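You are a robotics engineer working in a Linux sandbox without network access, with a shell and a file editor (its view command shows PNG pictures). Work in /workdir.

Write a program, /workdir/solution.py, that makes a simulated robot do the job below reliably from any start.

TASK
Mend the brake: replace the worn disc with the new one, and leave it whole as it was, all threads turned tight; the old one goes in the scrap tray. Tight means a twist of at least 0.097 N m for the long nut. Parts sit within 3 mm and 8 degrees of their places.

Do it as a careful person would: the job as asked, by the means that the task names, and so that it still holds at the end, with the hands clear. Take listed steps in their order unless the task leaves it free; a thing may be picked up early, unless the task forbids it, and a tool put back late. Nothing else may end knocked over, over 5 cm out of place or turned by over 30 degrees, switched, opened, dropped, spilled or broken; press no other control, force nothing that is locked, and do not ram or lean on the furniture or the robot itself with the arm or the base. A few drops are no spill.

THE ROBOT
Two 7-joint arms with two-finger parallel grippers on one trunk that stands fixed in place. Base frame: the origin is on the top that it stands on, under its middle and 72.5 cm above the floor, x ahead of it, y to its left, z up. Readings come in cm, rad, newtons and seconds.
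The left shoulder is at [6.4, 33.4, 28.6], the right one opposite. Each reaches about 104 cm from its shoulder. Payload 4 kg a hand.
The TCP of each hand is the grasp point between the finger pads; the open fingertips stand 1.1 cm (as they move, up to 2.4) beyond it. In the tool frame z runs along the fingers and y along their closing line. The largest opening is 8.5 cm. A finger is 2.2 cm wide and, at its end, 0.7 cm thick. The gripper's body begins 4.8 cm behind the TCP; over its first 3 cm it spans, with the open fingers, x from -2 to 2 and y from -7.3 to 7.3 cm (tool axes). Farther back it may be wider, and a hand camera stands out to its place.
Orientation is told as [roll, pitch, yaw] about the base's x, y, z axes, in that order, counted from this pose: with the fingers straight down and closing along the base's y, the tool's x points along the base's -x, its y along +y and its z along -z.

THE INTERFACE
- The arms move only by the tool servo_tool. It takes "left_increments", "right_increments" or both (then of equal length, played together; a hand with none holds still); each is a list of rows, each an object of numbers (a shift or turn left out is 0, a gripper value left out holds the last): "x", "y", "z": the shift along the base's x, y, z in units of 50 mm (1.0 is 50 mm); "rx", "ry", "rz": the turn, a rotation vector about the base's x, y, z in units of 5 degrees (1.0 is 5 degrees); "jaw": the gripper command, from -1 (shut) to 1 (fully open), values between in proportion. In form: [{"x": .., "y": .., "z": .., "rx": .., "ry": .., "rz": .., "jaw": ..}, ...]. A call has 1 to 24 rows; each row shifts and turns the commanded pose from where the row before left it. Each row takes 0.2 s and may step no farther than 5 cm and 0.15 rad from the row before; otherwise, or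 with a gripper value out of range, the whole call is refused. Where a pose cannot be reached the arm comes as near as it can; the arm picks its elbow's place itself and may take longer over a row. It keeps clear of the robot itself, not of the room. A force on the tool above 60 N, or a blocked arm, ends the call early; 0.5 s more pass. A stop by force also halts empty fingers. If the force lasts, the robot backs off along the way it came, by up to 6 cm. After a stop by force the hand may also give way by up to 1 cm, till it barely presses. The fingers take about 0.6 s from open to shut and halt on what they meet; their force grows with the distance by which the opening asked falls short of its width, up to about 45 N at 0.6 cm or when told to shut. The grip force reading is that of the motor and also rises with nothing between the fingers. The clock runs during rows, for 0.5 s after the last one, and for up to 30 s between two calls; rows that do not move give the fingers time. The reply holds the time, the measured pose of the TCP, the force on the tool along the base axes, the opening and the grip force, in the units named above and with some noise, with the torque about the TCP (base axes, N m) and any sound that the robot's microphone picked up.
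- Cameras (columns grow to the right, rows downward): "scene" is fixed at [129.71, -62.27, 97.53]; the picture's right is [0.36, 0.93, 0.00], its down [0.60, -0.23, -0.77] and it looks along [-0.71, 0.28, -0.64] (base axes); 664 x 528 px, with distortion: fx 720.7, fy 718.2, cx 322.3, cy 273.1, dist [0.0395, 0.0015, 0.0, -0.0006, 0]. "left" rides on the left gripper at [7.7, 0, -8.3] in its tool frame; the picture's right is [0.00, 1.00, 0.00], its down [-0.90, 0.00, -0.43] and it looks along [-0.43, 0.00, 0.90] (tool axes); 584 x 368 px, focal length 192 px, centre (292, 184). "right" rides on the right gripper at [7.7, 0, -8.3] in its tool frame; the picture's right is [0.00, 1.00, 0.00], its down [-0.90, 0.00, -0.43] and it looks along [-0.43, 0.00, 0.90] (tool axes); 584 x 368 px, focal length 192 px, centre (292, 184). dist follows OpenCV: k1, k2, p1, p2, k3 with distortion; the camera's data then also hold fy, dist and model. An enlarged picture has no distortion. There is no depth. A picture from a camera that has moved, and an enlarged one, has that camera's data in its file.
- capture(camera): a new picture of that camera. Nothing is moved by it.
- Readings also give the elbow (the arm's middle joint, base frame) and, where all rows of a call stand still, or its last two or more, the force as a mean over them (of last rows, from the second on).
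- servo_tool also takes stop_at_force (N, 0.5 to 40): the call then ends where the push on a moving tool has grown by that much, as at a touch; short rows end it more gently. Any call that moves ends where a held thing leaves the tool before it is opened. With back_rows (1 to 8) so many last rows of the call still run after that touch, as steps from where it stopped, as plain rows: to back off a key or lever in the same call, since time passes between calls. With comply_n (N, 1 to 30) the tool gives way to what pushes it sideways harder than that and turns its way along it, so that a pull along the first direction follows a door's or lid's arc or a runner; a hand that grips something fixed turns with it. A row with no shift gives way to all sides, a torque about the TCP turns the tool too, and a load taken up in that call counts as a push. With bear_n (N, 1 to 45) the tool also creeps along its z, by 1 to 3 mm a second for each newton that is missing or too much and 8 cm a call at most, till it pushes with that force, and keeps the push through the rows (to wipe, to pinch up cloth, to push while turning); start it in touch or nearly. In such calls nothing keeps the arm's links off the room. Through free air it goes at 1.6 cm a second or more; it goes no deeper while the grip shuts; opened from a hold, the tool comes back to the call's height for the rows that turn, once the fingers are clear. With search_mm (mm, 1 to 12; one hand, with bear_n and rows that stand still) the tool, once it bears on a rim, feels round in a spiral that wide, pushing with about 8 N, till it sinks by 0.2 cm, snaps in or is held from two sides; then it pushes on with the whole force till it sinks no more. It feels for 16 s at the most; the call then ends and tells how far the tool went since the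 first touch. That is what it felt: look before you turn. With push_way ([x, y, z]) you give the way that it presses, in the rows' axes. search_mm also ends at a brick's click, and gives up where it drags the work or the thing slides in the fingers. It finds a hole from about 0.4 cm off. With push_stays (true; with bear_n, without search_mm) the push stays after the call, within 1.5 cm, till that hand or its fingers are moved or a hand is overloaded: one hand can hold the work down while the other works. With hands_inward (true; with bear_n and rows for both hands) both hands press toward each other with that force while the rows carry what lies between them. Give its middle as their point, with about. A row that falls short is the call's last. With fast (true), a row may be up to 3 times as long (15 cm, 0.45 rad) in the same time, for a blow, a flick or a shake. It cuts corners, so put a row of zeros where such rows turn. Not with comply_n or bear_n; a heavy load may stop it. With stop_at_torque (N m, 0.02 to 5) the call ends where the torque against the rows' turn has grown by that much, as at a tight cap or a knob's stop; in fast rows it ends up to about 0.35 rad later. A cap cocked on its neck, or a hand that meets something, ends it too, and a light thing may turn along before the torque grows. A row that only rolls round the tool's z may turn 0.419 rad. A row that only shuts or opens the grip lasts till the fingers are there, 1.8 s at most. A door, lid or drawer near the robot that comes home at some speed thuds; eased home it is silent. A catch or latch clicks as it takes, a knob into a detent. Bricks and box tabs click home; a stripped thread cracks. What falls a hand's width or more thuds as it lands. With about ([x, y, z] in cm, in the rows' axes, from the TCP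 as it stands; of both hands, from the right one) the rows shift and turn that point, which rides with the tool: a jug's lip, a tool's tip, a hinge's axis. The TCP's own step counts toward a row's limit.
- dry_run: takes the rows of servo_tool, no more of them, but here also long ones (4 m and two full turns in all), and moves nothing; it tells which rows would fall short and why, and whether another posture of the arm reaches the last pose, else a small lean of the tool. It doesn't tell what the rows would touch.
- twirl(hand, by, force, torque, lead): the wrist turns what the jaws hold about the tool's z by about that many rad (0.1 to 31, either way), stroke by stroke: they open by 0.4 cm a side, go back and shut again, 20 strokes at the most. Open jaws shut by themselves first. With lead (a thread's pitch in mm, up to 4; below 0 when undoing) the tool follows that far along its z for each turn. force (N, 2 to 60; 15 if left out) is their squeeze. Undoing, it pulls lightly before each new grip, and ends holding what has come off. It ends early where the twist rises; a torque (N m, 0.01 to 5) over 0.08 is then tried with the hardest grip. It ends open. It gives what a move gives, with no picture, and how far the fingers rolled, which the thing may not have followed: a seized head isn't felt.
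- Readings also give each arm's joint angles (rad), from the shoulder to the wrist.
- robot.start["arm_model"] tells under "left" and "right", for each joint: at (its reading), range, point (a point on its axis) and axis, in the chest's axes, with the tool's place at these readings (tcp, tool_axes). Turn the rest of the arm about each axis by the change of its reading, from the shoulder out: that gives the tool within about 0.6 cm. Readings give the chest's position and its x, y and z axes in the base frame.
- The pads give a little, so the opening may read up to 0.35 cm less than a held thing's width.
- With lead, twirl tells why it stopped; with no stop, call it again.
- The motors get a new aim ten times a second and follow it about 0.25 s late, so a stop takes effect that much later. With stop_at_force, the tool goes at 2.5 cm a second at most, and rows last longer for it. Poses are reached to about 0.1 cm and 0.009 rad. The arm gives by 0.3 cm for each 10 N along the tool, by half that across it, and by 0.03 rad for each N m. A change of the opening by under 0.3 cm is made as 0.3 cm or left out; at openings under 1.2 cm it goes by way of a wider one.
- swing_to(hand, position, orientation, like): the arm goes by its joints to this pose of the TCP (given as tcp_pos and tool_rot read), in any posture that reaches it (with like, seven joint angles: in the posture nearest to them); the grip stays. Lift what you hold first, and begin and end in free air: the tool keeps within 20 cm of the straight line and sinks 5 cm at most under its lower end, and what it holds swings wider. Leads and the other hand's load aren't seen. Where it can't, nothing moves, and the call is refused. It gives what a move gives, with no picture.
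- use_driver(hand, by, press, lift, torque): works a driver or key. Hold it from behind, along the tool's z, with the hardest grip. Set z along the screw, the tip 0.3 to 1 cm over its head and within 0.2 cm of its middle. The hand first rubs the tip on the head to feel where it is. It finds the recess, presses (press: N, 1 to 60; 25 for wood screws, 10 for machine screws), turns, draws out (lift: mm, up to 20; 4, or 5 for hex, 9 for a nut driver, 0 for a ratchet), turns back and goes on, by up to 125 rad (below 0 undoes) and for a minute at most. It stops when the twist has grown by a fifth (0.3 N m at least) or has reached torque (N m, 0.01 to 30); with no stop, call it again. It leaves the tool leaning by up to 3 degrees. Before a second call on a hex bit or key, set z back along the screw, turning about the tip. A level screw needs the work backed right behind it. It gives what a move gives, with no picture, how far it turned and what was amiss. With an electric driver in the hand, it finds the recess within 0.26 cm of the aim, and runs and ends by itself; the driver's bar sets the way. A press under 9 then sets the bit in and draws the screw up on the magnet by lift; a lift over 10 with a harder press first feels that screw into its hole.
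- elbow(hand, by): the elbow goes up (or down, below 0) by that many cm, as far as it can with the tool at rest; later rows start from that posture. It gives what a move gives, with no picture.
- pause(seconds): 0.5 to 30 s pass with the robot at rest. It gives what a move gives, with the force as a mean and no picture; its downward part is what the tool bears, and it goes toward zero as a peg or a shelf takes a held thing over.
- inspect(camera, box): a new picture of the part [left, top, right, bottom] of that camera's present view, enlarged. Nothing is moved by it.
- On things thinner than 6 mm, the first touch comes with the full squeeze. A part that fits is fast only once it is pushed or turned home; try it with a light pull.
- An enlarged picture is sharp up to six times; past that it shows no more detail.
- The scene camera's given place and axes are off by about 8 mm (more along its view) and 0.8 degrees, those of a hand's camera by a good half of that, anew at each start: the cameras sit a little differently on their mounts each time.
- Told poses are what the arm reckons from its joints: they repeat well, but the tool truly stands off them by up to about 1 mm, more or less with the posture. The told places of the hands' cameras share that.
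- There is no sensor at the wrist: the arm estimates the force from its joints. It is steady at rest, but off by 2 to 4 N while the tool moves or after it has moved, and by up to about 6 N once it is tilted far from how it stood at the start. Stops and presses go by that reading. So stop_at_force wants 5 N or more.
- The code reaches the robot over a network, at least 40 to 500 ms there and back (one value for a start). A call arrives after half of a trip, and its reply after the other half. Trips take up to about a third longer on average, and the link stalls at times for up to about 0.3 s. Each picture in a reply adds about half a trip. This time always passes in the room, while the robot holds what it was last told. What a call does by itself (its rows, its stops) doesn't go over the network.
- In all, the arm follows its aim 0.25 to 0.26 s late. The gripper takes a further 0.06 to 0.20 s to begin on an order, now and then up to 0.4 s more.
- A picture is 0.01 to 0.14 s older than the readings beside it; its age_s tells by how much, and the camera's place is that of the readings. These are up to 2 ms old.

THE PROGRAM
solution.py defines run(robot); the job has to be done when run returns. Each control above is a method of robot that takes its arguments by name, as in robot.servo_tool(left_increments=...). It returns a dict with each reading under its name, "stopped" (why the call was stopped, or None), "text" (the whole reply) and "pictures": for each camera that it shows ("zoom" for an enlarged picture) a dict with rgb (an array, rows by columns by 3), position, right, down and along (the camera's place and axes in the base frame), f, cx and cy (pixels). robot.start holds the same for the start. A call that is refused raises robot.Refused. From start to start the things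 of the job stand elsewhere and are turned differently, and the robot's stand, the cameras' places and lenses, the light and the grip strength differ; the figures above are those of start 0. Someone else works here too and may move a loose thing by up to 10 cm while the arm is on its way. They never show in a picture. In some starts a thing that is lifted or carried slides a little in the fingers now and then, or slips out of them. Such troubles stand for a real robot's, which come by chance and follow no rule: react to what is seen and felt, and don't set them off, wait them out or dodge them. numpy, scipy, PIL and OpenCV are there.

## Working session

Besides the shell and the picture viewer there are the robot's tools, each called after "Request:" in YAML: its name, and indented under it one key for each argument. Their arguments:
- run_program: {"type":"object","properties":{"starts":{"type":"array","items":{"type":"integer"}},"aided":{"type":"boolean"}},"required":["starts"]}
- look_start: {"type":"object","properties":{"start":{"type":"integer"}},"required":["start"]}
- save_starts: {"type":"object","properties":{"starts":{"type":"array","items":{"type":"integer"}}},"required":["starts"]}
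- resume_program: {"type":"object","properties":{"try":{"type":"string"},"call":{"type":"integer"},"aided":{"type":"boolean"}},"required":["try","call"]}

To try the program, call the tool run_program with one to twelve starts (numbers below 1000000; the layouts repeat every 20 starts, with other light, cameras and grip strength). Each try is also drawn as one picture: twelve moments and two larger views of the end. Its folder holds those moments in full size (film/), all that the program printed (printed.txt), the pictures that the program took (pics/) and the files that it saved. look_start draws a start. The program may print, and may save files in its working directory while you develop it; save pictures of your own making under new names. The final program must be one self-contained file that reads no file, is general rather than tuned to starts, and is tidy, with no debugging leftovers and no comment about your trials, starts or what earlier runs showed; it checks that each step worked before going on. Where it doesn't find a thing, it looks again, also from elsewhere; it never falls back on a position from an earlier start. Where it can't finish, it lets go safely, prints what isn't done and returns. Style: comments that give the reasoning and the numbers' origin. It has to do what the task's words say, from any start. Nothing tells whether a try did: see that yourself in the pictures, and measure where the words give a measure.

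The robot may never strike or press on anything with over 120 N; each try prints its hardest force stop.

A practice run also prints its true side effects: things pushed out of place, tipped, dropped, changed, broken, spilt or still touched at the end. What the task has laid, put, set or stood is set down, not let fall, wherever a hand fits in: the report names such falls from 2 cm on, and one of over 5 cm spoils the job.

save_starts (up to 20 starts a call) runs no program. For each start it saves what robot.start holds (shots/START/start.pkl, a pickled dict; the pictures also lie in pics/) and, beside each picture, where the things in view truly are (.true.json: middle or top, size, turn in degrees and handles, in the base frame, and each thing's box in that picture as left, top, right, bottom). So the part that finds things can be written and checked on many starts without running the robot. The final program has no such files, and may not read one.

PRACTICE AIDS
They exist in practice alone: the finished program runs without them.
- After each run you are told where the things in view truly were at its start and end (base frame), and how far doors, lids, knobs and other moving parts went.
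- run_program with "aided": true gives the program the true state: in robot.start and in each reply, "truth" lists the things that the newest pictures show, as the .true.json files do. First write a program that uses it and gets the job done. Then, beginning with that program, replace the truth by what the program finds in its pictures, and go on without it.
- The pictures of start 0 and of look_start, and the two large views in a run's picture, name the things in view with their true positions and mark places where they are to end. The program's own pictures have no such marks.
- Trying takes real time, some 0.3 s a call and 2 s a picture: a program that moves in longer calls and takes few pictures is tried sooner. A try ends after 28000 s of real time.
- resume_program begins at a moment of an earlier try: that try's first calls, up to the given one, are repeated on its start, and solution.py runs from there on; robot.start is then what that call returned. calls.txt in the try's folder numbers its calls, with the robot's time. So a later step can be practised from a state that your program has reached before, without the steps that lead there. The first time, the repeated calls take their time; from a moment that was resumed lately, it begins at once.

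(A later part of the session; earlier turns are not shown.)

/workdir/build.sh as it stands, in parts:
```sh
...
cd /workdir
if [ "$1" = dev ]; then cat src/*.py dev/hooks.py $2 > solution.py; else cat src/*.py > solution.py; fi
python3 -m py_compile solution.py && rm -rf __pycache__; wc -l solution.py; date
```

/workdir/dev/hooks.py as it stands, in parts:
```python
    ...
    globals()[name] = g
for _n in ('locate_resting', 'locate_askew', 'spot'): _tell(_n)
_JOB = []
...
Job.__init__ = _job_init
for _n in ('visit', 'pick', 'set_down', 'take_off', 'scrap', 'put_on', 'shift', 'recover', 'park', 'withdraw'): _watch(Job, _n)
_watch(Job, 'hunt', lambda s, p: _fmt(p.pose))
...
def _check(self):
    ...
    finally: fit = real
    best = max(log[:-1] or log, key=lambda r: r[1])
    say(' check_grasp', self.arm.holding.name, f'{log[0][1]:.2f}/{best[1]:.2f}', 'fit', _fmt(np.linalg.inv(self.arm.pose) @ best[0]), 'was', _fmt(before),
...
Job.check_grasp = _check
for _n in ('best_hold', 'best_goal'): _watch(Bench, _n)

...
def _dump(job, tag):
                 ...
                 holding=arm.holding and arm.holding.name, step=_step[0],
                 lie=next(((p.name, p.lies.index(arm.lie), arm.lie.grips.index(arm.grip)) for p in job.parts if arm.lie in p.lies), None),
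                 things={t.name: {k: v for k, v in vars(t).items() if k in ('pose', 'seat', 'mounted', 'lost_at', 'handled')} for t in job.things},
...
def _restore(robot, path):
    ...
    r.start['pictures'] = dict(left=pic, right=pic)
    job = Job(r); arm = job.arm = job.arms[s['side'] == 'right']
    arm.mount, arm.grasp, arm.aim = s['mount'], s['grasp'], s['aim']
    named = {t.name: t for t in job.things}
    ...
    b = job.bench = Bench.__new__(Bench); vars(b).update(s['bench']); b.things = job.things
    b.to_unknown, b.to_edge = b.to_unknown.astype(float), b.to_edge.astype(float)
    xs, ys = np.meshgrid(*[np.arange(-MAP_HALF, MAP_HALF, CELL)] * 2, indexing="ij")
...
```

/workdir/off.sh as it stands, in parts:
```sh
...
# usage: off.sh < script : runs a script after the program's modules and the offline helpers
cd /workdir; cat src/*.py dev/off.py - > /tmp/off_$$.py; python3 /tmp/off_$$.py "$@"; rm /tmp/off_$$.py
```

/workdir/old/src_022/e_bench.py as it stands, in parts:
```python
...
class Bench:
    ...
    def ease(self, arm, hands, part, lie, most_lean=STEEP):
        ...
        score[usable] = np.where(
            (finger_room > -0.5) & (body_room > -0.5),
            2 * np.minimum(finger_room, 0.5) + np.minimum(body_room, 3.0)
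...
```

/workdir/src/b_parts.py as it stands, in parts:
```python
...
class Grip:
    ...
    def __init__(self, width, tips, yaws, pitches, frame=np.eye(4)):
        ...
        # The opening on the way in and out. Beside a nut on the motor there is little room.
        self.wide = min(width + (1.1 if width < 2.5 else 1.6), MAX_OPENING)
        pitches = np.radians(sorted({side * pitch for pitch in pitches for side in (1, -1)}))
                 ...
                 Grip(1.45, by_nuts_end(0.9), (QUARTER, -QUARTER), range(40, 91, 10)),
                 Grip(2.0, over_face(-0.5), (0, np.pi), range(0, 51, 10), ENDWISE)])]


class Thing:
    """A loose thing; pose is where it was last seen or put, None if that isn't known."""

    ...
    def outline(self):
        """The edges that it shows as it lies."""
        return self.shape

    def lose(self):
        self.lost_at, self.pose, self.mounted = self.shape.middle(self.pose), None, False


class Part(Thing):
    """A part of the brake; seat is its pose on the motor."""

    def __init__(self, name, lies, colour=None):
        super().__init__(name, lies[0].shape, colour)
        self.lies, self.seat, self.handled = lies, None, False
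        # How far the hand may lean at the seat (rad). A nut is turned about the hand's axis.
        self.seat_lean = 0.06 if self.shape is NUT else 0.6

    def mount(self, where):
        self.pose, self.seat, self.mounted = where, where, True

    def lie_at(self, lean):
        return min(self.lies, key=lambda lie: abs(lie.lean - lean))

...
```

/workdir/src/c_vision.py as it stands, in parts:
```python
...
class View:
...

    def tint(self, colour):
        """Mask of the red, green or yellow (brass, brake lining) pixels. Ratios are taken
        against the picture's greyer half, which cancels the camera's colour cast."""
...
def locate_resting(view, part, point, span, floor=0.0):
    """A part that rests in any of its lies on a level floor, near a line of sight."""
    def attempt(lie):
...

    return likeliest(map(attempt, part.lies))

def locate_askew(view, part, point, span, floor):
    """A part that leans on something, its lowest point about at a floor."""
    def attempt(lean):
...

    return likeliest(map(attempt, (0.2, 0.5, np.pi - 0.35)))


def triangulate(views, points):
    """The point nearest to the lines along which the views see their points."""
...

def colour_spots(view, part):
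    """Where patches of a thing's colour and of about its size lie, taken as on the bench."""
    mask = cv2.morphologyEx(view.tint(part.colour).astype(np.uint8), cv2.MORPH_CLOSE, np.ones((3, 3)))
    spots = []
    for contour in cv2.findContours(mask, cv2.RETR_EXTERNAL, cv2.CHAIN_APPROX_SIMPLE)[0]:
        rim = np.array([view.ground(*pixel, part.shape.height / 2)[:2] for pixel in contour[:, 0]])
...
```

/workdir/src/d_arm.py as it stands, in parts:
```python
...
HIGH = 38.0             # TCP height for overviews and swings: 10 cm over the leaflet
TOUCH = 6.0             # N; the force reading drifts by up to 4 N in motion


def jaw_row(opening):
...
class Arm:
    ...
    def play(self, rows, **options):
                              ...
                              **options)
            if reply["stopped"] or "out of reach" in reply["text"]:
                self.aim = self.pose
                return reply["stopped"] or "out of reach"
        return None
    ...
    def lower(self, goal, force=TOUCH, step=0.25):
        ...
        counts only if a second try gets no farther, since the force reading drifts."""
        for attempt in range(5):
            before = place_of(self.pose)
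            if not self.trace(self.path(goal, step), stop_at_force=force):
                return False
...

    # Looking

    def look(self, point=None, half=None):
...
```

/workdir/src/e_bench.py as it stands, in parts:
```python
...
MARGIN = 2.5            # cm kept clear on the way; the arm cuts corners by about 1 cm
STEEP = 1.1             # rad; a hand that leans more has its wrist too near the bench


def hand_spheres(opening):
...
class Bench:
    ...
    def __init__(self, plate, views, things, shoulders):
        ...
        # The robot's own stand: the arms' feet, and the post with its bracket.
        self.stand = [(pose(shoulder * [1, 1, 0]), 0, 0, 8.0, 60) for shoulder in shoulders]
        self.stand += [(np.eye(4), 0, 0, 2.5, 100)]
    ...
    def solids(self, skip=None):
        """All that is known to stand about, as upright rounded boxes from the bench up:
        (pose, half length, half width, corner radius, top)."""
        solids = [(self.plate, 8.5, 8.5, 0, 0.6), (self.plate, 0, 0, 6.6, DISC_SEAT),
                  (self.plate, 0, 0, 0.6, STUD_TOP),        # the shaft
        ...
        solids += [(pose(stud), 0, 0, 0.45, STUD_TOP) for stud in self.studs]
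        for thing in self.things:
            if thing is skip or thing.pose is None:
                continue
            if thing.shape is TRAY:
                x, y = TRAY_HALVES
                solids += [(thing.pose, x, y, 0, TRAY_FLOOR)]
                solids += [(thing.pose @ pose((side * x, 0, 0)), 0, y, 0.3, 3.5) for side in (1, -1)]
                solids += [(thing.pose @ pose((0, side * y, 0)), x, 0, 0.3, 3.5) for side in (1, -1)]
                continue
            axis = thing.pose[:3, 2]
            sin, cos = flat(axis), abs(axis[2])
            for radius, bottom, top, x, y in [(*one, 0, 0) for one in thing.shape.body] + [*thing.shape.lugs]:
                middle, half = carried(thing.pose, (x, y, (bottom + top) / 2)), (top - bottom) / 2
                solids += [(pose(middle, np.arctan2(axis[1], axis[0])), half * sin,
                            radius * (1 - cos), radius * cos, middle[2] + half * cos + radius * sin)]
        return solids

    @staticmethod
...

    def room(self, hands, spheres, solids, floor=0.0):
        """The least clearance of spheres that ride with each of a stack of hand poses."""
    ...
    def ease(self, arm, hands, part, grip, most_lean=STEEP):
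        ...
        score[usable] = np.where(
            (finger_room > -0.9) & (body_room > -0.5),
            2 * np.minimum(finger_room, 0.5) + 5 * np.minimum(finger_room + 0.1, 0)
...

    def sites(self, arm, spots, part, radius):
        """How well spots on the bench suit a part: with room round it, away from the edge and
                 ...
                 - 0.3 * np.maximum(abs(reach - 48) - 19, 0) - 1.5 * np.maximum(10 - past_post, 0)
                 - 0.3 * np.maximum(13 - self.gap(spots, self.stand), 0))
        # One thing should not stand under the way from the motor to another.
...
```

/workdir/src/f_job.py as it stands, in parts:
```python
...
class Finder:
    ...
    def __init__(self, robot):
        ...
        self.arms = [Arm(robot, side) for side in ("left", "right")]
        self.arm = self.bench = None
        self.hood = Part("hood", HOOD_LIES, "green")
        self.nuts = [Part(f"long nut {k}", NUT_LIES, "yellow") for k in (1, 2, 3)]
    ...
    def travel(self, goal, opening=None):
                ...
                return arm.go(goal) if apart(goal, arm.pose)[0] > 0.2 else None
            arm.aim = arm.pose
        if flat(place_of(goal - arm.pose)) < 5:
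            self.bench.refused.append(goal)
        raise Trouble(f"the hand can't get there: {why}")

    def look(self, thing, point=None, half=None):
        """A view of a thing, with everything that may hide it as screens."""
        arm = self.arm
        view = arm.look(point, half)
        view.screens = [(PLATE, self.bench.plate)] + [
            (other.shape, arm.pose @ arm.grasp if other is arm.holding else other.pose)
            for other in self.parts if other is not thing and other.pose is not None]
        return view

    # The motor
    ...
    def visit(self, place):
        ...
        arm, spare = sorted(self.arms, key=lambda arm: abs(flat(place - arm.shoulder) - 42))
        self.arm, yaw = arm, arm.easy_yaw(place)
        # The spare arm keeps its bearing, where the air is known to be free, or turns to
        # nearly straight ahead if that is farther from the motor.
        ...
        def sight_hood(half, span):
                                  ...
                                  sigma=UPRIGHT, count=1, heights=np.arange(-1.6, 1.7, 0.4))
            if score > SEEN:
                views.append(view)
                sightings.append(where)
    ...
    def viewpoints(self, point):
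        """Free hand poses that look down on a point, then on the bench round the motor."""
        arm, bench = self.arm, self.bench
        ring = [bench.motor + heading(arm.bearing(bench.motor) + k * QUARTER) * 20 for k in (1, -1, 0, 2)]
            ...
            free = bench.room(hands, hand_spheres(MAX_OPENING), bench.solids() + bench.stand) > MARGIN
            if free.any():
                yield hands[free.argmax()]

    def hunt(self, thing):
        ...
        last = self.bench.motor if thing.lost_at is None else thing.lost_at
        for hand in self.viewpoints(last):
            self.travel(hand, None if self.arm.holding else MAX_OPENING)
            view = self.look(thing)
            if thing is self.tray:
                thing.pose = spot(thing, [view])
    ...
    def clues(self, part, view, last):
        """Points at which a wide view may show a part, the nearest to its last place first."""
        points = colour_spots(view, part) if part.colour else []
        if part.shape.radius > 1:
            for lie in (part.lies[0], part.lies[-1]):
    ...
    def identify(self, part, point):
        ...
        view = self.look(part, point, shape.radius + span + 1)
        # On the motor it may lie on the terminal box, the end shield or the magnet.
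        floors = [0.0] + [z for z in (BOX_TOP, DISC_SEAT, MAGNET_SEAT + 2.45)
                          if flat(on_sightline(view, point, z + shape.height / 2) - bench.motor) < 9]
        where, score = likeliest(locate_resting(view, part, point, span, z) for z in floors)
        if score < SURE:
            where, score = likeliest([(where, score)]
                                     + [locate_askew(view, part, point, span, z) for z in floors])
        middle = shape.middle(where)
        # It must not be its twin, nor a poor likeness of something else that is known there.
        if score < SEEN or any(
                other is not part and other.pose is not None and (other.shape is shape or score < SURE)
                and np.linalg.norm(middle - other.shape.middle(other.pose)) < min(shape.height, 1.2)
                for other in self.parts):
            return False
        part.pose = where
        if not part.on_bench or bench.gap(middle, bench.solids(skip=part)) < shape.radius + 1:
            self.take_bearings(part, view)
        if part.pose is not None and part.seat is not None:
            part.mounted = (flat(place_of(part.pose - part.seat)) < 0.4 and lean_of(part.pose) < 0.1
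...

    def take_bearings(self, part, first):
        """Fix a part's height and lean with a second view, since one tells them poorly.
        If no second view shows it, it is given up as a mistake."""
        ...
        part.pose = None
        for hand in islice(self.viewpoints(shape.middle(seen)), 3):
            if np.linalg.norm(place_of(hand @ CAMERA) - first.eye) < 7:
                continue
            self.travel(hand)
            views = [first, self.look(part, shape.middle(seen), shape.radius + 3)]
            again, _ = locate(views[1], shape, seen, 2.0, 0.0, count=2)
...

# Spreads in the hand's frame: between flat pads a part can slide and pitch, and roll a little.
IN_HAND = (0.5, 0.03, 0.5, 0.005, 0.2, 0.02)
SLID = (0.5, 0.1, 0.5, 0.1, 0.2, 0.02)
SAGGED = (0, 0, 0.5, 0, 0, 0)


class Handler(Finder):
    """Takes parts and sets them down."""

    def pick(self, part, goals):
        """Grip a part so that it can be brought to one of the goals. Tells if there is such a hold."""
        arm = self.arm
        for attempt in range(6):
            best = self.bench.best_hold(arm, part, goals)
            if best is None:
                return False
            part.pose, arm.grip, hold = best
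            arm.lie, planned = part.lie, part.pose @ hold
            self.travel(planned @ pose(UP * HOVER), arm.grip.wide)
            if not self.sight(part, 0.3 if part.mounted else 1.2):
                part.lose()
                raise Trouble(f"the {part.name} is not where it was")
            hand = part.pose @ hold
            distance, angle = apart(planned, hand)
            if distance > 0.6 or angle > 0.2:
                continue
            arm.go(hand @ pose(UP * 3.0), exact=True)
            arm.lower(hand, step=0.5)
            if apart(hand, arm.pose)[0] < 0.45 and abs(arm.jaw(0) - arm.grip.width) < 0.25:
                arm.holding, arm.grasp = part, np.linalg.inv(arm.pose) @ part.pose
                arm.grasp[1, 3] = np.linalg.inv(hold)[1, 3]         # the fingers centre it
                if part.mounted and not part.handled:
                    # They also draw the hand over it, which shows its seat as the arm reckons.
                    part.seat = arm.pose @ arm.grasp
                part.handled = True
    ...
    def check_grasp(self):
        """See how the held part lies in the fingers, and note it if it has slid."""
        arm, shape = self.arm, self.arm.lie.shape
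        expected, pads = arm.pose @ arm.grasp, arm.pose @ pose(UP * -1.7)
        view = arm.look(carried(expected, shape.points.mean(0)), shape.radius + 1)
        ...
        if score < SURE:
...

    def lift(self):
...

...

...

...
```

View /workdir/pics/a.png

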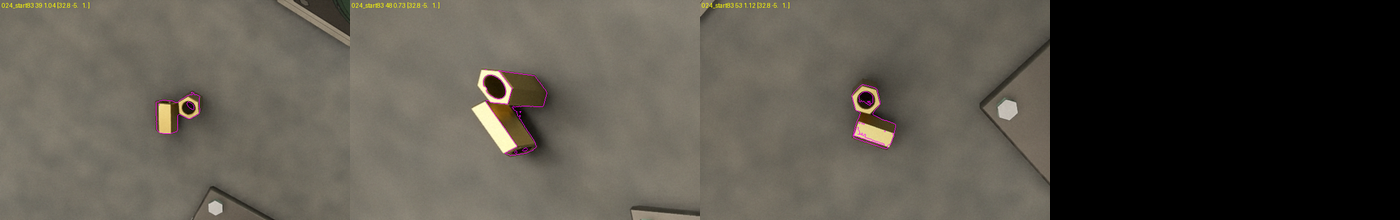

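```bash
cd /workdir && cp -r src old/src_024 && cat > /tmp/ed.py <<'E'
from sub import sub
sub('src/c_vision.py', [
('''    def tint(self, colour):
''','''    def silhouette(self, shape, where, grown=0.0):
        """Mask of the pixels that a shape's body covers, grown by some cm."""
        rims = [circle(radius + grown, z, 24)[:, :3] for radius, bottom, top in shape.body
                for z in (bottom - grown, top + grown)]
        pixels = np.rint(self.project(carried(where, np.vstack(rims)))).astype(np.int32)
        return cv2.fillConvexPoly(np.zeros(self.rgb.shape[:2], np.uint8), cv2.convexHull(pixels), 1) > 0

    def tint(self, colour):
'''),
('''def triangulate(views, points):''','''# Spreads in the hand's frame: between flat pads a part can slide and pitch, and roll a little.
SAGGED = (0.02, 0.02, 0.5, 0.003, 0.003, 0.003)
PITCHED = (0.5, 0.03, 0.5, 0.005, 0.2, 0.02)
SLID = (0.5, 0.1, 0.5, 0.1, 0.2, 0.02)


def locate_held(view, shape, expected):
    """The pose of a part in the fingers. It is the expected one unless it has clearly slid."""
    pads = view.hand @ pose(UP * -1.7)
    into_pads = np.linalg.inv(pads) @ expected

    def slide(where):
        return place_of(where @ np.linalg.inv(into_pads) - pads)

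    start, = search(view, shape, expected, 1.6, axes=np.array([pads[:3, 1], UP]))
    sagged = fit([view], shape, start, SAGGED, 0.08)
    results = [sagged, fit([view], shape, sagged[0], PITCHED, 0.08, anchor=pads)]
    if sagged[1] < 0.8:
        for pitch in np.radians(np.arange(-60, 61, 6)):
            start, = search(view, shape, pads @ pose((0, 0, 0), 0, pitch) @ into_pads, 1.5,
                            axes=pads[:3, [0, 2]].T)
            results.append(fit([view], shape, start, SLID, min(0.3, 0.2 * shape.radius), anchor=pads))
    # One view tells a shift along the line of sight poorly, and a face looks much the same
    # when it tilts the other way. Weight only pulls a part down and swings it about the pads,
    # so the plainest account gets a lead, and a level shift or a wide swing counts against one.
    where, score = max(results, key=lambda result: (
        result[1] + 0.1 * (result is sagged) - 0.3 * apart(expected, result[0])[1]
        - 0.5 * max(flat(slide(result[0])) - 0.1, 0)))
    # What is smaller than this is the camera's error.
    still = np.linalg.norm(slide(where)) < 0.25 and apart(expected, where)[1] < (0.09 if shape.radius < 1 else 0.04)
    return expected if still or score < SEEN else where


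def triangulate(views, points):'''),
('''def colour_spots(view, part):
    """Where patches of a thing's colour and of about its size lie, taken as on the bench."""
    mask = cv2.morphologyEx(view.tint(part.colour).astype(np.uint8), cv2.MORPH_CLOSE, np.ones((3, 3)))
    spots = []
''','''def colour_spots(view, part, others=()):
    """Where patches of a thing's colour and of about its size lie, taken as on the bench.
    What other parts of that colour cover is left out."""
    mask = view.tint(part.colour)
    for other in others:
        if other.colour == part.colour:
            mask &= ~view.silhouette(other.shape, other.pose, 0.25)
    mask = cv2.morphologyEx(mask.astype(np.uint8), cv2.MORPH_CLOSE, np.ones((3, 3)))
    spots = []
'''),
])
E
PYTHONDONTWRITEBYTECODE=1 PYTHONPATH=dev python3 /tmp/ed.py && cat > /tmp/t.py <<'E'
import collections
D=pickle.load(open('dev/grasp.pkl','rb'))
job=Job(FakeRobot(0)); named={p.name:p for p in job.parts}
S=collections.defaultdict(list)
for e in D[::2]:
    p=dict(e['picture']); p['rgb']=cv2.imdecode(np.frombuffer(p['rgb'],np.uint8),1)
    view=View(p,e['mount'],e['hand'],e['opening']); part=named[e['holding']]
    m=view.silhouette(part.shape,e['hand']@e['grasp'])
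    S[part.name[:8]].append([view.tint(c)[m].mean() for c in ('yellow','green')])
for k,v in S.items(): print(k,np.percentile(v,[0,2,10,50,90,98,100],axis=0).T)
E
./off.sh < /tmp/t.py
```

```text
hood [[0.    0.    0.    0.    0.    0.    0.   ]
 [0.604 0.614 0.687 0.789 0.853 0.872 0.878]]
long nut [[0.43  0.524 0.731 0.859 0.951 0.974 0.981]
 [0.    0.    0.    0.    0.003 0.024 0.184]]
magnet [[0.    0.    0.    0.    0.002 0.004 0.005]
 [0.    0.    0.    0.001 0.028 0.043 0.047]]
worn dis [[0.    0.    0.    0.    0.    0.    0.002]
 [0.    0.    0.    0.    0.019 0.027 0.029]]
new disc [[0.382 0.384 0.395 0.412 0.506 0.694 0.694]
 [0.    0.    0.    0.    0.011 0.02  0.029]]
```

```bash
cd /workdir && cat > /tmp/ed.py <<'E'
from sub import sub
sub('src/b_parts.py', [
('''        return self.shape

    def lose(self):''','''        return self.shape

    @property
    def solids(self):
        """Upright rounded boxes that cover it, each from the bench up: (pose, half length,
        half width, corner radius, top)."""
        if self.shape is TRAY:
            x, y = TRAY_HALVES
            return ([(self.pose, x, y, 0, TRAY_FLOOR)]
                    + [(self.pose @ pose((side * x, 0, 0)), 0, y, 0.3, 3.5) for side in (1, -1)]
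                    + [(self.pose @ pose((0, side * y, 0)), x, 0, 0.3, 3.5) for side in (1, -1)])
        axis, solids = self.pose[:3, 2], []
        sin, cos = flat(axis), abs(axis[2])
        for radius, bottom, top, x, y in [(*one, 0, 0) for one in self.shape.body] + [*self.shape.lugs]:
            middle, half = carried(self.pose, (x, y, (bottom + top) / 2)), (top - bottom) / 2
            solids += [(pose(middle, np.arctan2(axis[1], axis[0])), half * sin, radius * (1 - cos),
                        radius * cos, middle[2] + half * cos + radius * sin)]
        return solids

    def lose(self):'''),
('''        self.wide = min(width + (1.1 if width < 2.5 else 1.6), MAX_OPENING)''',
 '''        self.wide = min(width + (1.1 if width < 2.5 else 1.6), MAX_OPENING) if width else 0.0'''),
('''                 Grip(2.0, over_face(-0.5), (0, np.pi), range(0, 51, 10), ENDWISE)])]
''','''                 Grip(2.0, over_face(-0.5), (0, np.pi), range(0, 51, 10), ENDWISE)])]
# The shut fingers on a point: with their tips' middle, or with the lower corner if they pitch.
TOUCHING = Grip(0.0, lambda pitch: (-np.clip(pitch / 0.3, -1, 1) * np.cos(pitch), 0,
                                    HALF_FINGER * abs(np.sin(pitch))), ALL_ROUND, range(0, 61, 10))
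'''),
])
sub('src/e_bench.py', [
('''        self.stand = [(pose(shoulder * [1, 1, 0]), 0, 0, 8.0, 60) for shoulder in shoulders]''',
 '''        self.stand = [(pose(shoulder * [1, 1, 0]), 0, 0, 6.5, 60) for shoulder in shoulders]'''),
('''        """All that is known to stand about, as upright rounded boxes from the bench up:
        (pose, half length, half width, corner radius, top)."""
''','''        """All that is known to stand about, in the form of Thing.solids."""
'''),
('''        for thing in self.things:
            if thing is skip or thing.pose is None:
                continue
            if thing.shape is TRAY:
                x, y = TRAY_HALVES
                solids += [(thing.pose, x, y, 0, TRAY_FLOOR)]
                solids += [(thing.pose @ pose((side * x, 0, 0)), 0, y, 0.3, 3.5) for side in (1, -1)]
                solids += [(thing.pose @ pose((0, side * y, 0)), x, 0, 0.3, 3.5) for side in (1, -1)]
                continue
            axis = thing.pose[:3, 2]
            sin, cos = flat(axis), abs(axis[2])
            for radius, bottom, top, x, y in [(*one, 0, 0) for one in thing.shape.body] + [*thing.shape.lugs]:
                middle, half = carried(thing.pose, (x, y, (bottom + top) / 2)), (top - bottom) / 2
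                solids += [(pose(middle, np.arctan2(axis[1], axis[0])), half * sin,
                            radius * (1 - cos), radius * cos, middle[2] + half * cos + radius * sin)]
        return solids
''','''        return solids + [solid for thing in self.things if thing is not skip and thing.pose is not None
                         for solid in thing.solids]
'''),
('''    def room(self, hands, spheres, solids, floor=0.0):''','''    def floors(self, view, part, point):
        """The heights on which a part may rest along the line of sight to a point: the bench,
        and the tops of what stands on it. Those within a centimetre count as one."""
        floors = [0.0]
        for solid in self.solids(skip=part):
            _, half_x, half_y, radius, top = solid
            middle = on_sightline(view, point, top + part.shape.height / 2)
            if (min(half_x, half_y) + radius > 0.8 and self.gap(middle, [solid]) < 1.0
                    and min(abs(top - floor) for floor in floors) > 1.0):
                floors.append(top)
        return floors

    def room(self, hands, spheres, solids, floor=0.0):'''),
('''            (finger_room > -0.9) & (body_room > -0.5),''','''            (finger_room > -0.5) & (body_room > -0.5),'''),
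('''    def sites(self, arm, spots, part, radius):''','''    def best_drag(self, arm, part):
        """How to draw a part into the open under the fingertips: the hand's pose on top of it,
        and the shift. None if the hand can't get at it."""
        middle, top = part.shape.middle(part.pose), max(solid[-1] for solid in part.solids)
        hands = at_height(pose(middle), top) @ TOUCHING.holds
        ease = self.ease(arm, hands, part, TOUCHING)
        hands, ease = hands[np.isfinite(ease)], ease[np.isfinite(ease)]
        # What is lower than the part's underside is no obstacle to it.
        solids = [solid for solid in self.solids(skip=part) + self.stand if solid[-1] > 2 * middle[2] - top + 0.3]
        best, most = None, -np.inf
        for way in [heading(angle) * DRAG for angle in ALL_ROUND] if len(hands) else []:
            track = middle + np.linspace(0, 1, 5)[:, None] * way
            gaps = np.minimum(self.gap(track, solids), self.to_unknown[self.cell(track)]) - part.shape.radius
            if gaps.min() < min(gaps[0], 0.3) - 0.2 or self.to_edge[self.cell(track[-1])] < 6:
                continue
            score = ease + gaps[-1] * 2 + np.min([self.ease(arm, pose(way * share) @ hands, part, TOUCHING)
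                                                  for share in (0.5, 1)], axis=0)
            if score.max() > most:
                best, most = (hands[score.argmax()], way), score.max()
        return best

    def sites(self, arm, spots, part, radius):'''),
('''STEEP = 1.1             # rad; a hand that leans more has its wrist too near the bench
''','''STEEP = 1.1             # rad; a hand that leans more has its wrist too near the bench
DRAG = 4.0              # cm; as much as a finger needs beside a part, with some slip
'''),
('''                 - 0.3 * np.maximum(13 - self.gap(spots, self.stand), 0))''','''                 - 0.3 * np.maximum(14 - self.gap(spots, self.stand), 0))'''),
])
sub('src/f_job.py', [
('''        self.arm = self.bench = None
''','''        self.arm = self.spare = self.bench = None
'''),
('''            arm.aim = arm.pose
        if flat(place_of(goal - arm.pose)) < 5:''','''            arm.aim = arm.pose
            if why and why != OUT_OF_REACH:         # it has met something
                break
        if flat(place_of(goal - arm.pose)) < 5:'''),
('''    def look(self, thing, point=None, half=None):
        """A view of a thing, with everything that may hide it as screens."""
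        arm = self.arm
        view = arm.look(point, half)
        view.screens = [(PLATE, self.bench.plate)] + [
            (other.shape, arm.pose @ arm.grasp if other is arm.holding else other.pose)
            for other in self.parts if other is not thing and other.pose is not None]
        return view
''','''    def others(self, thing):
        """The other parts whose places are known."""
        return [other for other in self.parts if other is not thing and other.pose is not None]

    def look(self, thing, point=None, half=None):
        """A view of a thing, with everything that may hide it as screens."""
        arm = self.arm
        view = arm.look(point, half)
        view.screens = [(PLATE, self.bench.plate)] + [
            (other.shape, arm.pose @ arm.grasp if other is arm.holding else other.pose)
            for other in self.others(thing)]
        return view
'''),
('''        self.arm, yaw = arm, arm.easy_yaw(place)
''','''        self.arm, self.spare, yaw = arm, spare, arm.easy_yaw(place)
'''),
('''        """Free hand poses that look down on a point, then on the bench round the motor."""
''','''        """Bring the hand to one free pose after another that looks down on a point, and then
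        on the bench round the motor."""
'''),
('''            if free.any():
                yield hands[free.argmax()]
''','''            # Each hand is some 20 cm across with its camera.
            if free.any() and flat(place - place_of(self.spare.pose)) > 27:
                with suppress(Trouble):
                    self.travel(hands[free.argmax()], None if arm.holding else MAX_OPENING)
                    yield
'''),
('''        for hand in self.viewpoints(last):
            self.travel(hand, None if self.arm.holding else MAX_OPENING)
            view = self.look(thing)
''','''        for _ in self.viewpoints(last):
            view = self.look(thing)
'''),
('''        points = colour_spots(view, part) if part.colour else []
''','''        points = colour_spots(view, part, self.others(part)) if part.colour else []
'''),
('''        # On the motor it may lie on the terminal box, the end shield or the magnet.
        floors = [0.0] + [z for z in (BOX_TOP, DISC_SEAT, MAGNET_SEAT + 2.45)
                          if flat(on_sightline(view, point, z + shape.height / 2) - bench.motor) < 9]
        where, score = likeliest(locate_resting(view, part, point, span, z) for z in floors)
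        if score < SURE:
            where, score = likeliest([(where, score)]
                                     + [locate_askew(view, part, point, span, z) for z in floors])
        middle = shape.middle(where)
        # It must not be its twin, nor a poor likeness of something else that is known there.
        if score < SEEN or any(
                other is not part and other.pose is not None and (other.shape is shape or score < SURE)
                and np.linalg.norm(middle - other.shape.middle(other.pose)) < min(shape.height, 1.2)
                for other in self.parts):
            return False
        part.pose = where
        if not part.on_bench or bench.gap(middle, bench.solids(skip=part)) < shape.radius + 1:
            self.take_bearings(part, view)
''','''        if shape is NUT:                # its colour marks it to within 0.4 cm
            spots = [spot for spot in colour_spots(view, part, self.others(part)) if flat(spot - point) < 3]
            if not spots:
                return False
            point, span = min(spots, key=lambda spot: flat(spot - point)), 0.8
        where, score = None, 0.0
        for method in (locate_resting, locate_askew):
            if score < SURE:
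                where, score = likeliest([(where, score)] + [
                    result for floor in bench.floors(view, part, point)
                    for result in method(view, part, point, span, floor) if self.credible(view, part, *result)])
        if where is None:
            return False
        part.pose, middle = where, shape.middle(where)
        if score < SURE or not part.on_bench or min(
                bench.gap(middle, bench.solids(skip=part)), bench.to_unknown[bench.cell(middle)]) < shape.radius + 1:
            self.take_bearings(part, view)
'''),
('''    def take_bearings(self, part, first):
''','''    def credible(self, view, part, where, score):
        """Whether a fit may be the part: on the bench, of its colour, and not its twin or a
        poor likeness of something else that is known to be there."""
        middle, covered = part.shape.middle(where), view.silhouette(part.shape, where)
        if score < SEEN or not covered.any() or self.bench.to_edge[self.bench.cell(middle)] == 0:
            return False
        # The new disc's lining makes up 0.4 of it; the worn disc and the magnet show no yellow.
        coloured = view.tint(part.colour or "yellow")[covered].mean() > (0.4 if part.shape is NUT else 0.2)
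        return coloured == bool(part.colour) and not any(
            (other.shape is part.shape or score < SURE)
            and np.linalg.norm(middle - other.shape.middle(other.pose)) < 1.1 for other in self.others(part))

    def take_bearings(self, part, first):
'''),
('''        for hand in islice(self.viewpoints(shape.middle(seen)), 3):
            if np.linalg.norm(place_of(hand @ CAMERA) - first.eye) < 7:
                continue
            self.travel(hand)
''','''        for _ in islice(self.viewpoints(shape.middle(seen)), 4):
            if np.linalg.norm(place_of(self.arm.pose @ CAMERA) - first.eye) < 7:
                continue
'''),
('''            if score > SEEN:
                sunk =''','''            if all(self.credible(view, part, where, score) for view in views):
                sunk ='''),
('''# Spreads in the hand's frame: between flat pads a part can slide and pitch, and roll a little.
IN_HAND = (0.5, 0.03, 0.5, 0.005, 0.2, 0.02)
SLID = (0.5, 0.1, 0.5, 0.1, 0.2, 0.02)
SAGGED = (0, 0, 0.5, 0, 0, 0)


class Handler(Finder):
    """Takes parts and sets them down."""

''','''class Handler(Finder):
    """Takes parts and sets them down."""

    def approach(self, part, hold):
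        """Hover short of a hold and look. Unless the part has moved too far for that hold, go
        in until the hand is there or touches, and give the pose that it went for."""
        arm, planned = self.arm, part.pose @ hold
        self.travel(planned @ pose(UP * HOVER), arm.grip.wide)
        if not self.sight(part, 0.3 if part.mounted else 1.2):
            part.lose()
            raise Trouble(f"the {part.name} is not where it was")
        hand = part.pose @ hold
        distance, angle = apart(planned, hand)
        if distance > 0.6 or angle > 0.2:
            return None
        arm.go(hand @ pose(UP * 3.0), exact=True)
        arm.lower(hand, step=0.5)
        return hand

'''),
('''            arm.lie, planned = part.lie, part.pose @ hold
            self.travel(planned @ pose(UP * HOVER), arm.grip.wide)
            if not self.sight(part, 0.3 if part.mounted else 1.2):
                part.lose()
                raise Trouble(f"the {part.name} is not where it was")
            hand = part.pose @ hold
            distance, angle = apart(planned, hand)
            if distance > 0.6 or angle > 0.2:
                continue
            arm.go(hand @ pose(UP * 3.0), exact=True)
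            arm.lower(hand, step=0.5)
''','''            arm.lie, hand = part.lie, self.approach(part, hold)
            if hand is None:
                continue
'''),
('''    def shift(self, part):
        """Move a part to a good place on the bench, righting it by one step if that can be done."""
        if not any(self.pick(part, self.bench.places(self.arm, part, lean))
                   for lean in part.lie.aims):
            part.lose()                 # its pose may be wrong: it is to be looked at anew
            self.bench.refused.clear()
            raise Trouble(f"the {part.name} lies where the hand can't take it")
        self.lift()
        self.park()
''','''    def drag(self, part):
        """Draw a part that can't be gripped into the open, with the shut fingertips on top of it."""
        arm, best = self.arm, self.bench.best_drag(self.arm, part)
        if best is None:
            part.lose()                 # its pose may be wrong: it is to be looked at anew
            self.bench.refused.clear()
            raise Trouble(f"the {part.name} lies where the hand can't take it")
        arm.grip, (hand, way) = TOUCHING, best
        if self.approach(part, np.linalg.inv(part.pose) @ hand) is not None:
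            if arm.lower(shifted(arm.aim, UP * -1.0)):
                arm.press([step_row(np.eye(4), pose(way / 10))] * 10, bear_n=TOUCH)
            arm.rise(arm.z + 1.0, step=0.5)
            self.let_go()
            self.hunt(part)

    def shift(self, part):
        """Move a part to a good place on the bench, righting it by one step if that can be done."""
        if any(self.pick(part, self.bench.places(self.arm, part, lean)) for lean in part.lie.aims):
            self.lift()
            self.park()
        else:
            self.drag(part)
'''),
('''        for attempt in range(5):
            if self.pick(part, goals):
                return self.lift()''','''        for attempt in range(10):
            if self.pick(part, goals):
                return self.lift()'''),
('''        if arm.lower(shifted(hand, UP * -0.9), step=0.4) and abs(arm.z - hand[2, 3]) < 0.55:
            arm.release().pose = target
            self.let_go()
            return True
        arm.rise(above[2, 3], step=1.0)
''','''        if arm.lower(shifted(hand, UP * -2.5), step=0.4):
            early = arm.z - hand[2, 3]
            if early < 0.55:
                arm.release().pose = target
                self.let_go()
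                return True
            # Either something lies under it or it has sagged unseen; another place will tell.
            arm.grasp = np.linalg.inv(arm.pose) @ shifted(arm.pose @ arm.grasp, UP * -min(early, 1.5))
        arm.rise(above[2, 3], step=1.0)
'''),
('''        for part in [part for part in self.parts if part.pose is None and part.lost_at is not None]:
            self.hunt(part)
            # What has fallen may have struck others.
            for other in self.parts:
                if (other is not part and other.pose is not None and not other.mounted
                        and flat(place_of(other.pose - part.pose)) < other.shape.radius + 12):
                    self.hunt(other)
''','''        for part in [part for part in self.parts if part.pose is None and part.lost_at is not None]:
            with suppress(Impasse):     # it may come to light before it is needed
                self.hunt(part)
                # What has fallen may have struck others.
                for other in self.others(part):
                    if not other.mounted and flat(place_of(other.pose - part.pose)) < other.shape.radius + 12:
                        self.hunt(other)
'''),
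('''        def press(rows, **options):
            arm.play(rows, push_way=[0, 0, -1], **options)
            arm.aim = arm.pose

''',''),
('''            press([{}, {}], bear_n=10''','''            arm.press([{}, {}], bear_n=10'''),
('''            press([{"rz": 0.4}]''','''            arm.press([{"rz": 0.4}]'''),
('''                press([{}] * 12''','''                arm.press([{}] * 12'''),
])
sub('src/d_arm.py', [
('''TOUCH = 6.0             # N; the force reading drifts by up to 4 N in motion
''','''TOUCH = 6.0             # N; the force reading drifts by up to 4 N in motion
OUT_OF_REACH = "out of reach"
'''),
('''            if reply["stopped"] or "out of reach" in reply["text"]:
                self.aim = self.pose
                return reply["stopped"] or "out of reach"''','''            if reply["stopped"] or OUT_OF_REACH in reply["text"]:
                self.aim = self.pose
                return reply["stopped"] or OUT_OF_REACH'''),
('''    # Looking
''','''    def press(self, rows, **options):
        """Run rows while the tool bears down."""
        self.play(rows, push_way=[0, 0, -1], **options)
        self.aim = self.pose

    # Looking
'''),
])
sub('src/c_vision.py', [
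('''    """A part that rests in any of its lies on a level floor, near a line of sight."""''',
 '''    """Fits of a part that rests in each of its lies on a level floor, near a line of sight."""'''),
('''    return likeliest(map(attempt, part.lies))''','''    return map(attempt, part.lies)'''),
('''    """A part that leans on something, its lowest point about at a floor."""''','''    """Fits of a part that leans on something, its lowest point about at a floor."""'''),
('''    return likeliest(map(attempt, (0.2, 0.5, np.pi - 0.35)))''','''    return map(attempt, (0.2, 0.5, np.pi - 0.35))'''),
])
s=open('src/f_job.py').read()
a=s.index('        arm, shape = self.arm, self.arm.lie.shape\n        expected, pads'); b=s.index('    def lift(self):')
s=s[:a]+'''        arm, shape = self.arm, self.arm.lie.shape
        expected = arm.pose @ arm.grasp
        view = arm.look(carried(expected, shape.points.mean(0)), shape.radius + 1)
        arm.grasp = np.linalg.inv(view.hand) @ locate_held(view, shape, expected)

'''+s[b:]
open('src/f_job.py','w').write(s)
sub('dev/hooks.py', [
("for _n in ('locate_resting', 'locate_askew', 'spot'): _tell(_n)", """_tell('spot')
_cred = Job.credible
def _credible(self, view, part, where, score):
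    r = _cred(self, view, part, where, score)
    if score > 0.5: say('     locate_ credible', _fmt(where), f'{score:.2f}', r)
    return r
Job.credible = _credible"""),
("'shift', 'recover'", "'shift', 'drag', 'recover'"),
("for _n in ('best_hold', 'best_goal')", "for _n in ('best_hold', 'best_goal', 'best_drag')"),
("    best = max(log[:-1] or log, key=lambda r: r[1])", "    best = max(log, key=lambda r: r[1])"),
("for p in job.parts if arm.lie in p.lies), None)", "for p in job.parts if arm.lie in p.lies and arm.grip in arm.lie.grips), None)"),
("    job = Job(r); arm = job.arm = job.arms[s['side'] == 'right']\n", "    job = Job(r); arm = job.arm = job.arms[s['side'] == 'right']; job.spare = job.arms[s['side'] != 'right']\n"),
("    b.to_unknown, b.to_edge =", "    b.stand = [(p, x, y, 6.5 if r == 8 else r, t) for p, x, y, r, t in b.stand]\n    b.to_unknown, b.to_edge ="),
])
sub('dev/off.py', [("    job = Job(r); arm = job.arm = job.arms[s['side'] == 'right']\n", "    job = Job(r); arm = job.arm = job.arms[s['side'] == 'right']; job.spare = job.arms[s['side'] != 'right']\n"),
("    b.to_unknown, b.to_edge =", "    b.stand = [(p, x, y, 6.5 if r == 8 else r, t) for p, x, y, r, t in b.stand]\n    b.to_unknown, b.to_edge ="),])
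E
PYTHONDONTWRITEBYTECODE=1 PYTHONPATH=dev python3 /tmp/ed.py && ./build.sh dev && ./off.sh < dev/plan20.py | cut -c1-200
```

```text
2211 solution.py
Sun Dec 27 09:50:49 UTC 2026
0 [ 35. -18.] z19 [67, -4] p0 z17 [49, -8] p0 z17 [50, -23] p0 z17 [52, -13] p0 z18 [50, -32] p0 | scrap 0 30 0 0 0 0 0 2.8s
1 [ 55. -18.] z19 [38, -7] p0 z17 [70, -13] p0 z17 [70, -22] p0 z17 [72, -18] p0 z18 [23, -4] p0 | scrap 20 0 0 0 0 0 0 2.9s
2 [ 45. -18.] z19 [63, -6] p0 z17 [49, -4] p0 z17 [60, -20] p0 z17 [58, -29] p0 z18 [27, -22] p10 | scrap 0 0 10 0 0 0 0 2.7s
3 [ 45. -18.] z19 [61, 3] p0 z17 [33, -5] p0 z17 [31, -12] p0 z17 [60, -28] p0 z18 [22, -9] p0 | scrap 0 20 0 0 0 0 0 2.7s
4 [ 45. -18.] z19 [62, -5] p0 z17 [60, -23] p0 z17 [49, -4] p0 z17 [64, -20] p0 z18 [28, -14] p0 | scrap 5 25 0 0 0 0 0 2.7s
5 [ 55. -18.] z19 [37, -15] p0 z17 [55, -4] p0 z17 [61, -5] p0 z17 [70, -23] p0 z18 [30, -1] p0 | scrap 25 15 0 0 0 0 0 2.9s
6 [ 35. -18.] z19 [52, -8] p0 z17 [49, -27] p0 z17 [43, -31] p0 z17 [64, -10] p0 z18 [65, -1] p0 | scrap 0 30 0 0 0 0 0 2.8s
7 [ 35. -18.] z19 [52, -17] p0 z17 [45, -30] p0 z17 [64, -14] p0 z17 [61, -9] p0 z18 [65, 0] p0 | scrap 0 10 0 0 0 0 0 2.9s
8 [ 45. -18.] z19 [27, -16] p0 z17 [59, -27] p0 z17 [51, -31] p0 z17 [56, -30] p0 z18 [72, -33] p0 | scrap 0 25 0 0 0 0 0 2.7s
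9 [ 55. -18.] z19 [37, -10] p0 z17 [55, -4] p0 z17 [47, -2] p0 z17 [68, -8] p0 z18 [63, 0] p0 | scrap 15 10 0 0 0 0 0 2.9s
10 [ 55. -18.] z19 [37, -25] p0 z17 [63, -5] p0 z18 [68, -10] p0 z17 [72, -24] p0 z18 [70, 2] p5 | scrap 15 0 5 0 0 0 0 3.0s
11 [ 13. -15.] z19 [28, -2] p0 z18 [25, -25] p0 z17 [26, -17] p0 z17 [25, -21] p0 z18!! [20, -45] p15 | scrap 10 0 20 0 0 0 0 2.9s
12 [ 45. -18.] z19 [63, -27] p0 z17 [59, -9] p0 z17 [32, -6] p0 z17 [58, -4] p0 z18 [27, -14] p0 | scrap 5 20 0 0 0 0 0 3.1s
13 [ 55. -18.] z19 [37, -16] p0 z17 [47, -4] p0 z17 [41, -5] p0 z17 [68, -8] p0 z18 [31, -2] p0 | scrap 5 10 0 0 0 0 0 3.4s
14 [ 45. -18.] z19 [64, -6] p0 z17 [49, -31] p0 z17 [38, -32] p0 z17 [69, -15] p0 z18 [29, -15] p0 | scrap 0 25 0 0 0 0 0 3.2s
15 [ 18. -15.] z19 [25, 1] p0 z17 [28, -29] p0 z17 [31, -21] p0 z17 [31, -13] p0 z18 [20, -31] p5 | scrap 15 10 5 0 0 0 0 3.0s
16 [ 55. -18.] z19 [30, -14] p0 z17 [68, -10] p0 z18 [66, -5] p0 z17 [61, -31] p0 z18 [19, -3] p0 | scrap 5 0 0 0 0 0 0 3.1s
17 [18.  5.] z19 [14, -13] p10 z17 [31, 9] p0 z17 [31, 2] p0 z17 [30, -4] p0 z18 [29, -24] p10 | scrap 0 5 10 0 0 0 10 3.2s
18 [ 55. -18.] z19 [72, -27] p0 z17 [69, -11] p0 z17 [41, -27] p0 z18 [37, -12] p0 z18 [23, -15] p10 | scrap 15 0 10 0 0 0 0 3.2s
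19 [ 45. -18.] z19 [63, -26] p0 z17 [61, -2] p0 z17 [47, -31] p0 z17 [53, -5] p0 z18 [61, -11] p0 | scrap 10 15 0 0 0 0 0 2.7s
```

```bash
cd /workdir && cat > dev/rolls.py <<'E'
import re,glob,json,sys,numpy as np
rows=[]
for d in sorted(sum([glob.glob(f'runs/{r}_start*') for r in sys.argv[1:]],[])):
    s=int(d.split('start')[1])%20
    T=[t for c in ('scene','left','right') for t in json.load(open(f'shots/{s}/pics/000_{c}.true.json'))['things'] if t['name']=='brake hood'][0]
    m=np.array(T['centre'][:2]); pend=None
    for l in open(d+'/log.txt'):
        k=re.match(r'CHAOS (.*?) \[(.*?)\]',l)
        if k: pend=(k.group(1),np.array(eval(k.group(2))))
        k=re.match(r' hunt\((.*?)\) -> None \[(.*?)\]@\[(.*?)\]',l)
        if k and pend and k.group(1)==pend[0]:
            q=np.array(eval(k.group(2))); a=eval(k.group(3)); p=pend[1]
            rows.append((pend[0][:4],round(p[2],1),round(np.linalg.norm(p[:2]-m),1),round(np.linalg.norm((q-p)[:2]),1),round(q[2],1),round(abs(a[2])),d[5:])); pend=None
for r in sorted(rows): print(*r)
E
python3 dev/rolls.py 021 023 024 | column -c 200
```

```text
bash: column: command not found
Exception ignored on flushing sys.stdout:
BrokenPipeError: [Errno 32] Broken pipe
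```

```bash
cd /workdir && echo "part drop_z from_motor rolled end_z lean"; python3 dev/rolls.py 021 023 024 | sed 's/_start/_/' | paste - - -
```

```text
part drop_z from_motor rolled end_z lean
hood 6.0 26.0 1.5 0.0 0 021_57	hood 13.4 17.4 5.8 1.0 10 021_57	hood 14.4 25.1 8.2 0.0 0 021_45
hood 19.1 0.8 0.8 9.8 0 021_44	long 4.6 13.5 4.6 0.6 90 024_83	long 4.6 15.5 0.6 0.0 0 021_40
long 4.6 15.7 9.0 0.7 93 024_85	long 4.8 14.7 2.6 0.6 90 024_95	long 4.9 14.3 0.5 -0.0 0 024_97
long 5.0 20.3 2.8 0.0 0 024_81	long 5.1 16.8 4.1 0.6 90 024_80	long 5.5 14.2 7.3 0.7 87 024_83
long 5.6 13.9 0.8 0.0 0 021_50	long 5.8 14.5 0.8 0.0 0 021_52	long 6.0 13.2 2.4 0.6 90 024_97
long 6.5 12.5 0.5 0.0 0 024_89	long 6.6 14.0 2.4 0.6 90 021_56	long 8.0 14.6 0.8 0.0 0 024_94
long 8.6 12.4 0.5 0.6 87 024_97	long 9.8 12.1 0.4 0.0 0 024_82	long 10.0 13.7 3.8 0.6 90 024_81
long 11.1 11.7 0.7 0.3 1 024_92	long 11.1 11.8 2.7 0.0 0 024_85	long 11.3 10.3 3.3 0.6 90 024_85
long 11.3 11.7 3.0 0.6 90 024_89	long 12.0 10.0 9.5 0.6 90 024_82	long 12.5 10.4 2.3 0.3 0 024_92
long 12.6 9.4 37.1 0.6 90 024_94	long 12.6 12.5 2.8 0.0 0 021_47	long 13.2 9.0 3.7 0.6 90 024_94
long 13.3 8.4 0.9 0.7 0 024_81	long 15.0 9.9 4.2 0.6 90 021_47	long 16.0 7.0 8.9 0.6 90 024_95
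long 16.1 6.5 5.9 14.2 37 024_80	long 16.6 7.3 7.2 0.8 88 024_92	long 16.7 4.8 7.8 0.6 90 024_80
long 16.7 5.4 7.7 0.6 90 024_82	long 16.7 7.7 0.4 8.2 1 021_41	long 16.8 6.2 7.3 0.6 90 024_83
long 16.9 5.2 13.4 0.6 90 024_95	long 16.9 7.1 4.1 0.5 90 021_44	long 17.1 8.1 3.1 0.6 90 024_89
long 17.5 5.3 0.8 10.3 1 021_56	long 18.3 3.5 17.1 0.6 90 021_43	long 18.4 6.0 11.3 0.6 90 024_91
long 20.4 12.7 35.1 0.3 92 021_52	long 20.7 14.5 0.2 0.0 0 021_43	magn 7.3 17.5 2.0 0.0 0 021_44
magn 9.5 19.9 4.3 -0.1 0 021_50	magn 9.5 20.4 1.7 0.0 0 021_52	magn 10.1 17.2 1.1 -0.1 0 021_50
magn 11.3 18.6 1.3 0.0 0 021_57	magn 15.7 39.6 2.8 0.0 0 021_47	magn 18.2 9.3 5.7 3.8 180 021_44
new  8.3 13.3 0.0 -0.1 0 021_47	new  13.7 11.7 2.1 -0.0 0 021_47	new  14.4 12.2 6.8 -0.2 0 021_54
new  14.9 12.8 2.3 -0.0 0 021_52	new  17.7 4.7 29.5 0.0 0 021_52	new  17.9 9.2 2.6 0.4 6 021_43
new  18.0 4.7 11.9 1.3 21 021_54	new  18.9 3.1 10.9 1.8 179 021_54	worn 18.0 10.7 10.0 0.3 0 021_57
```

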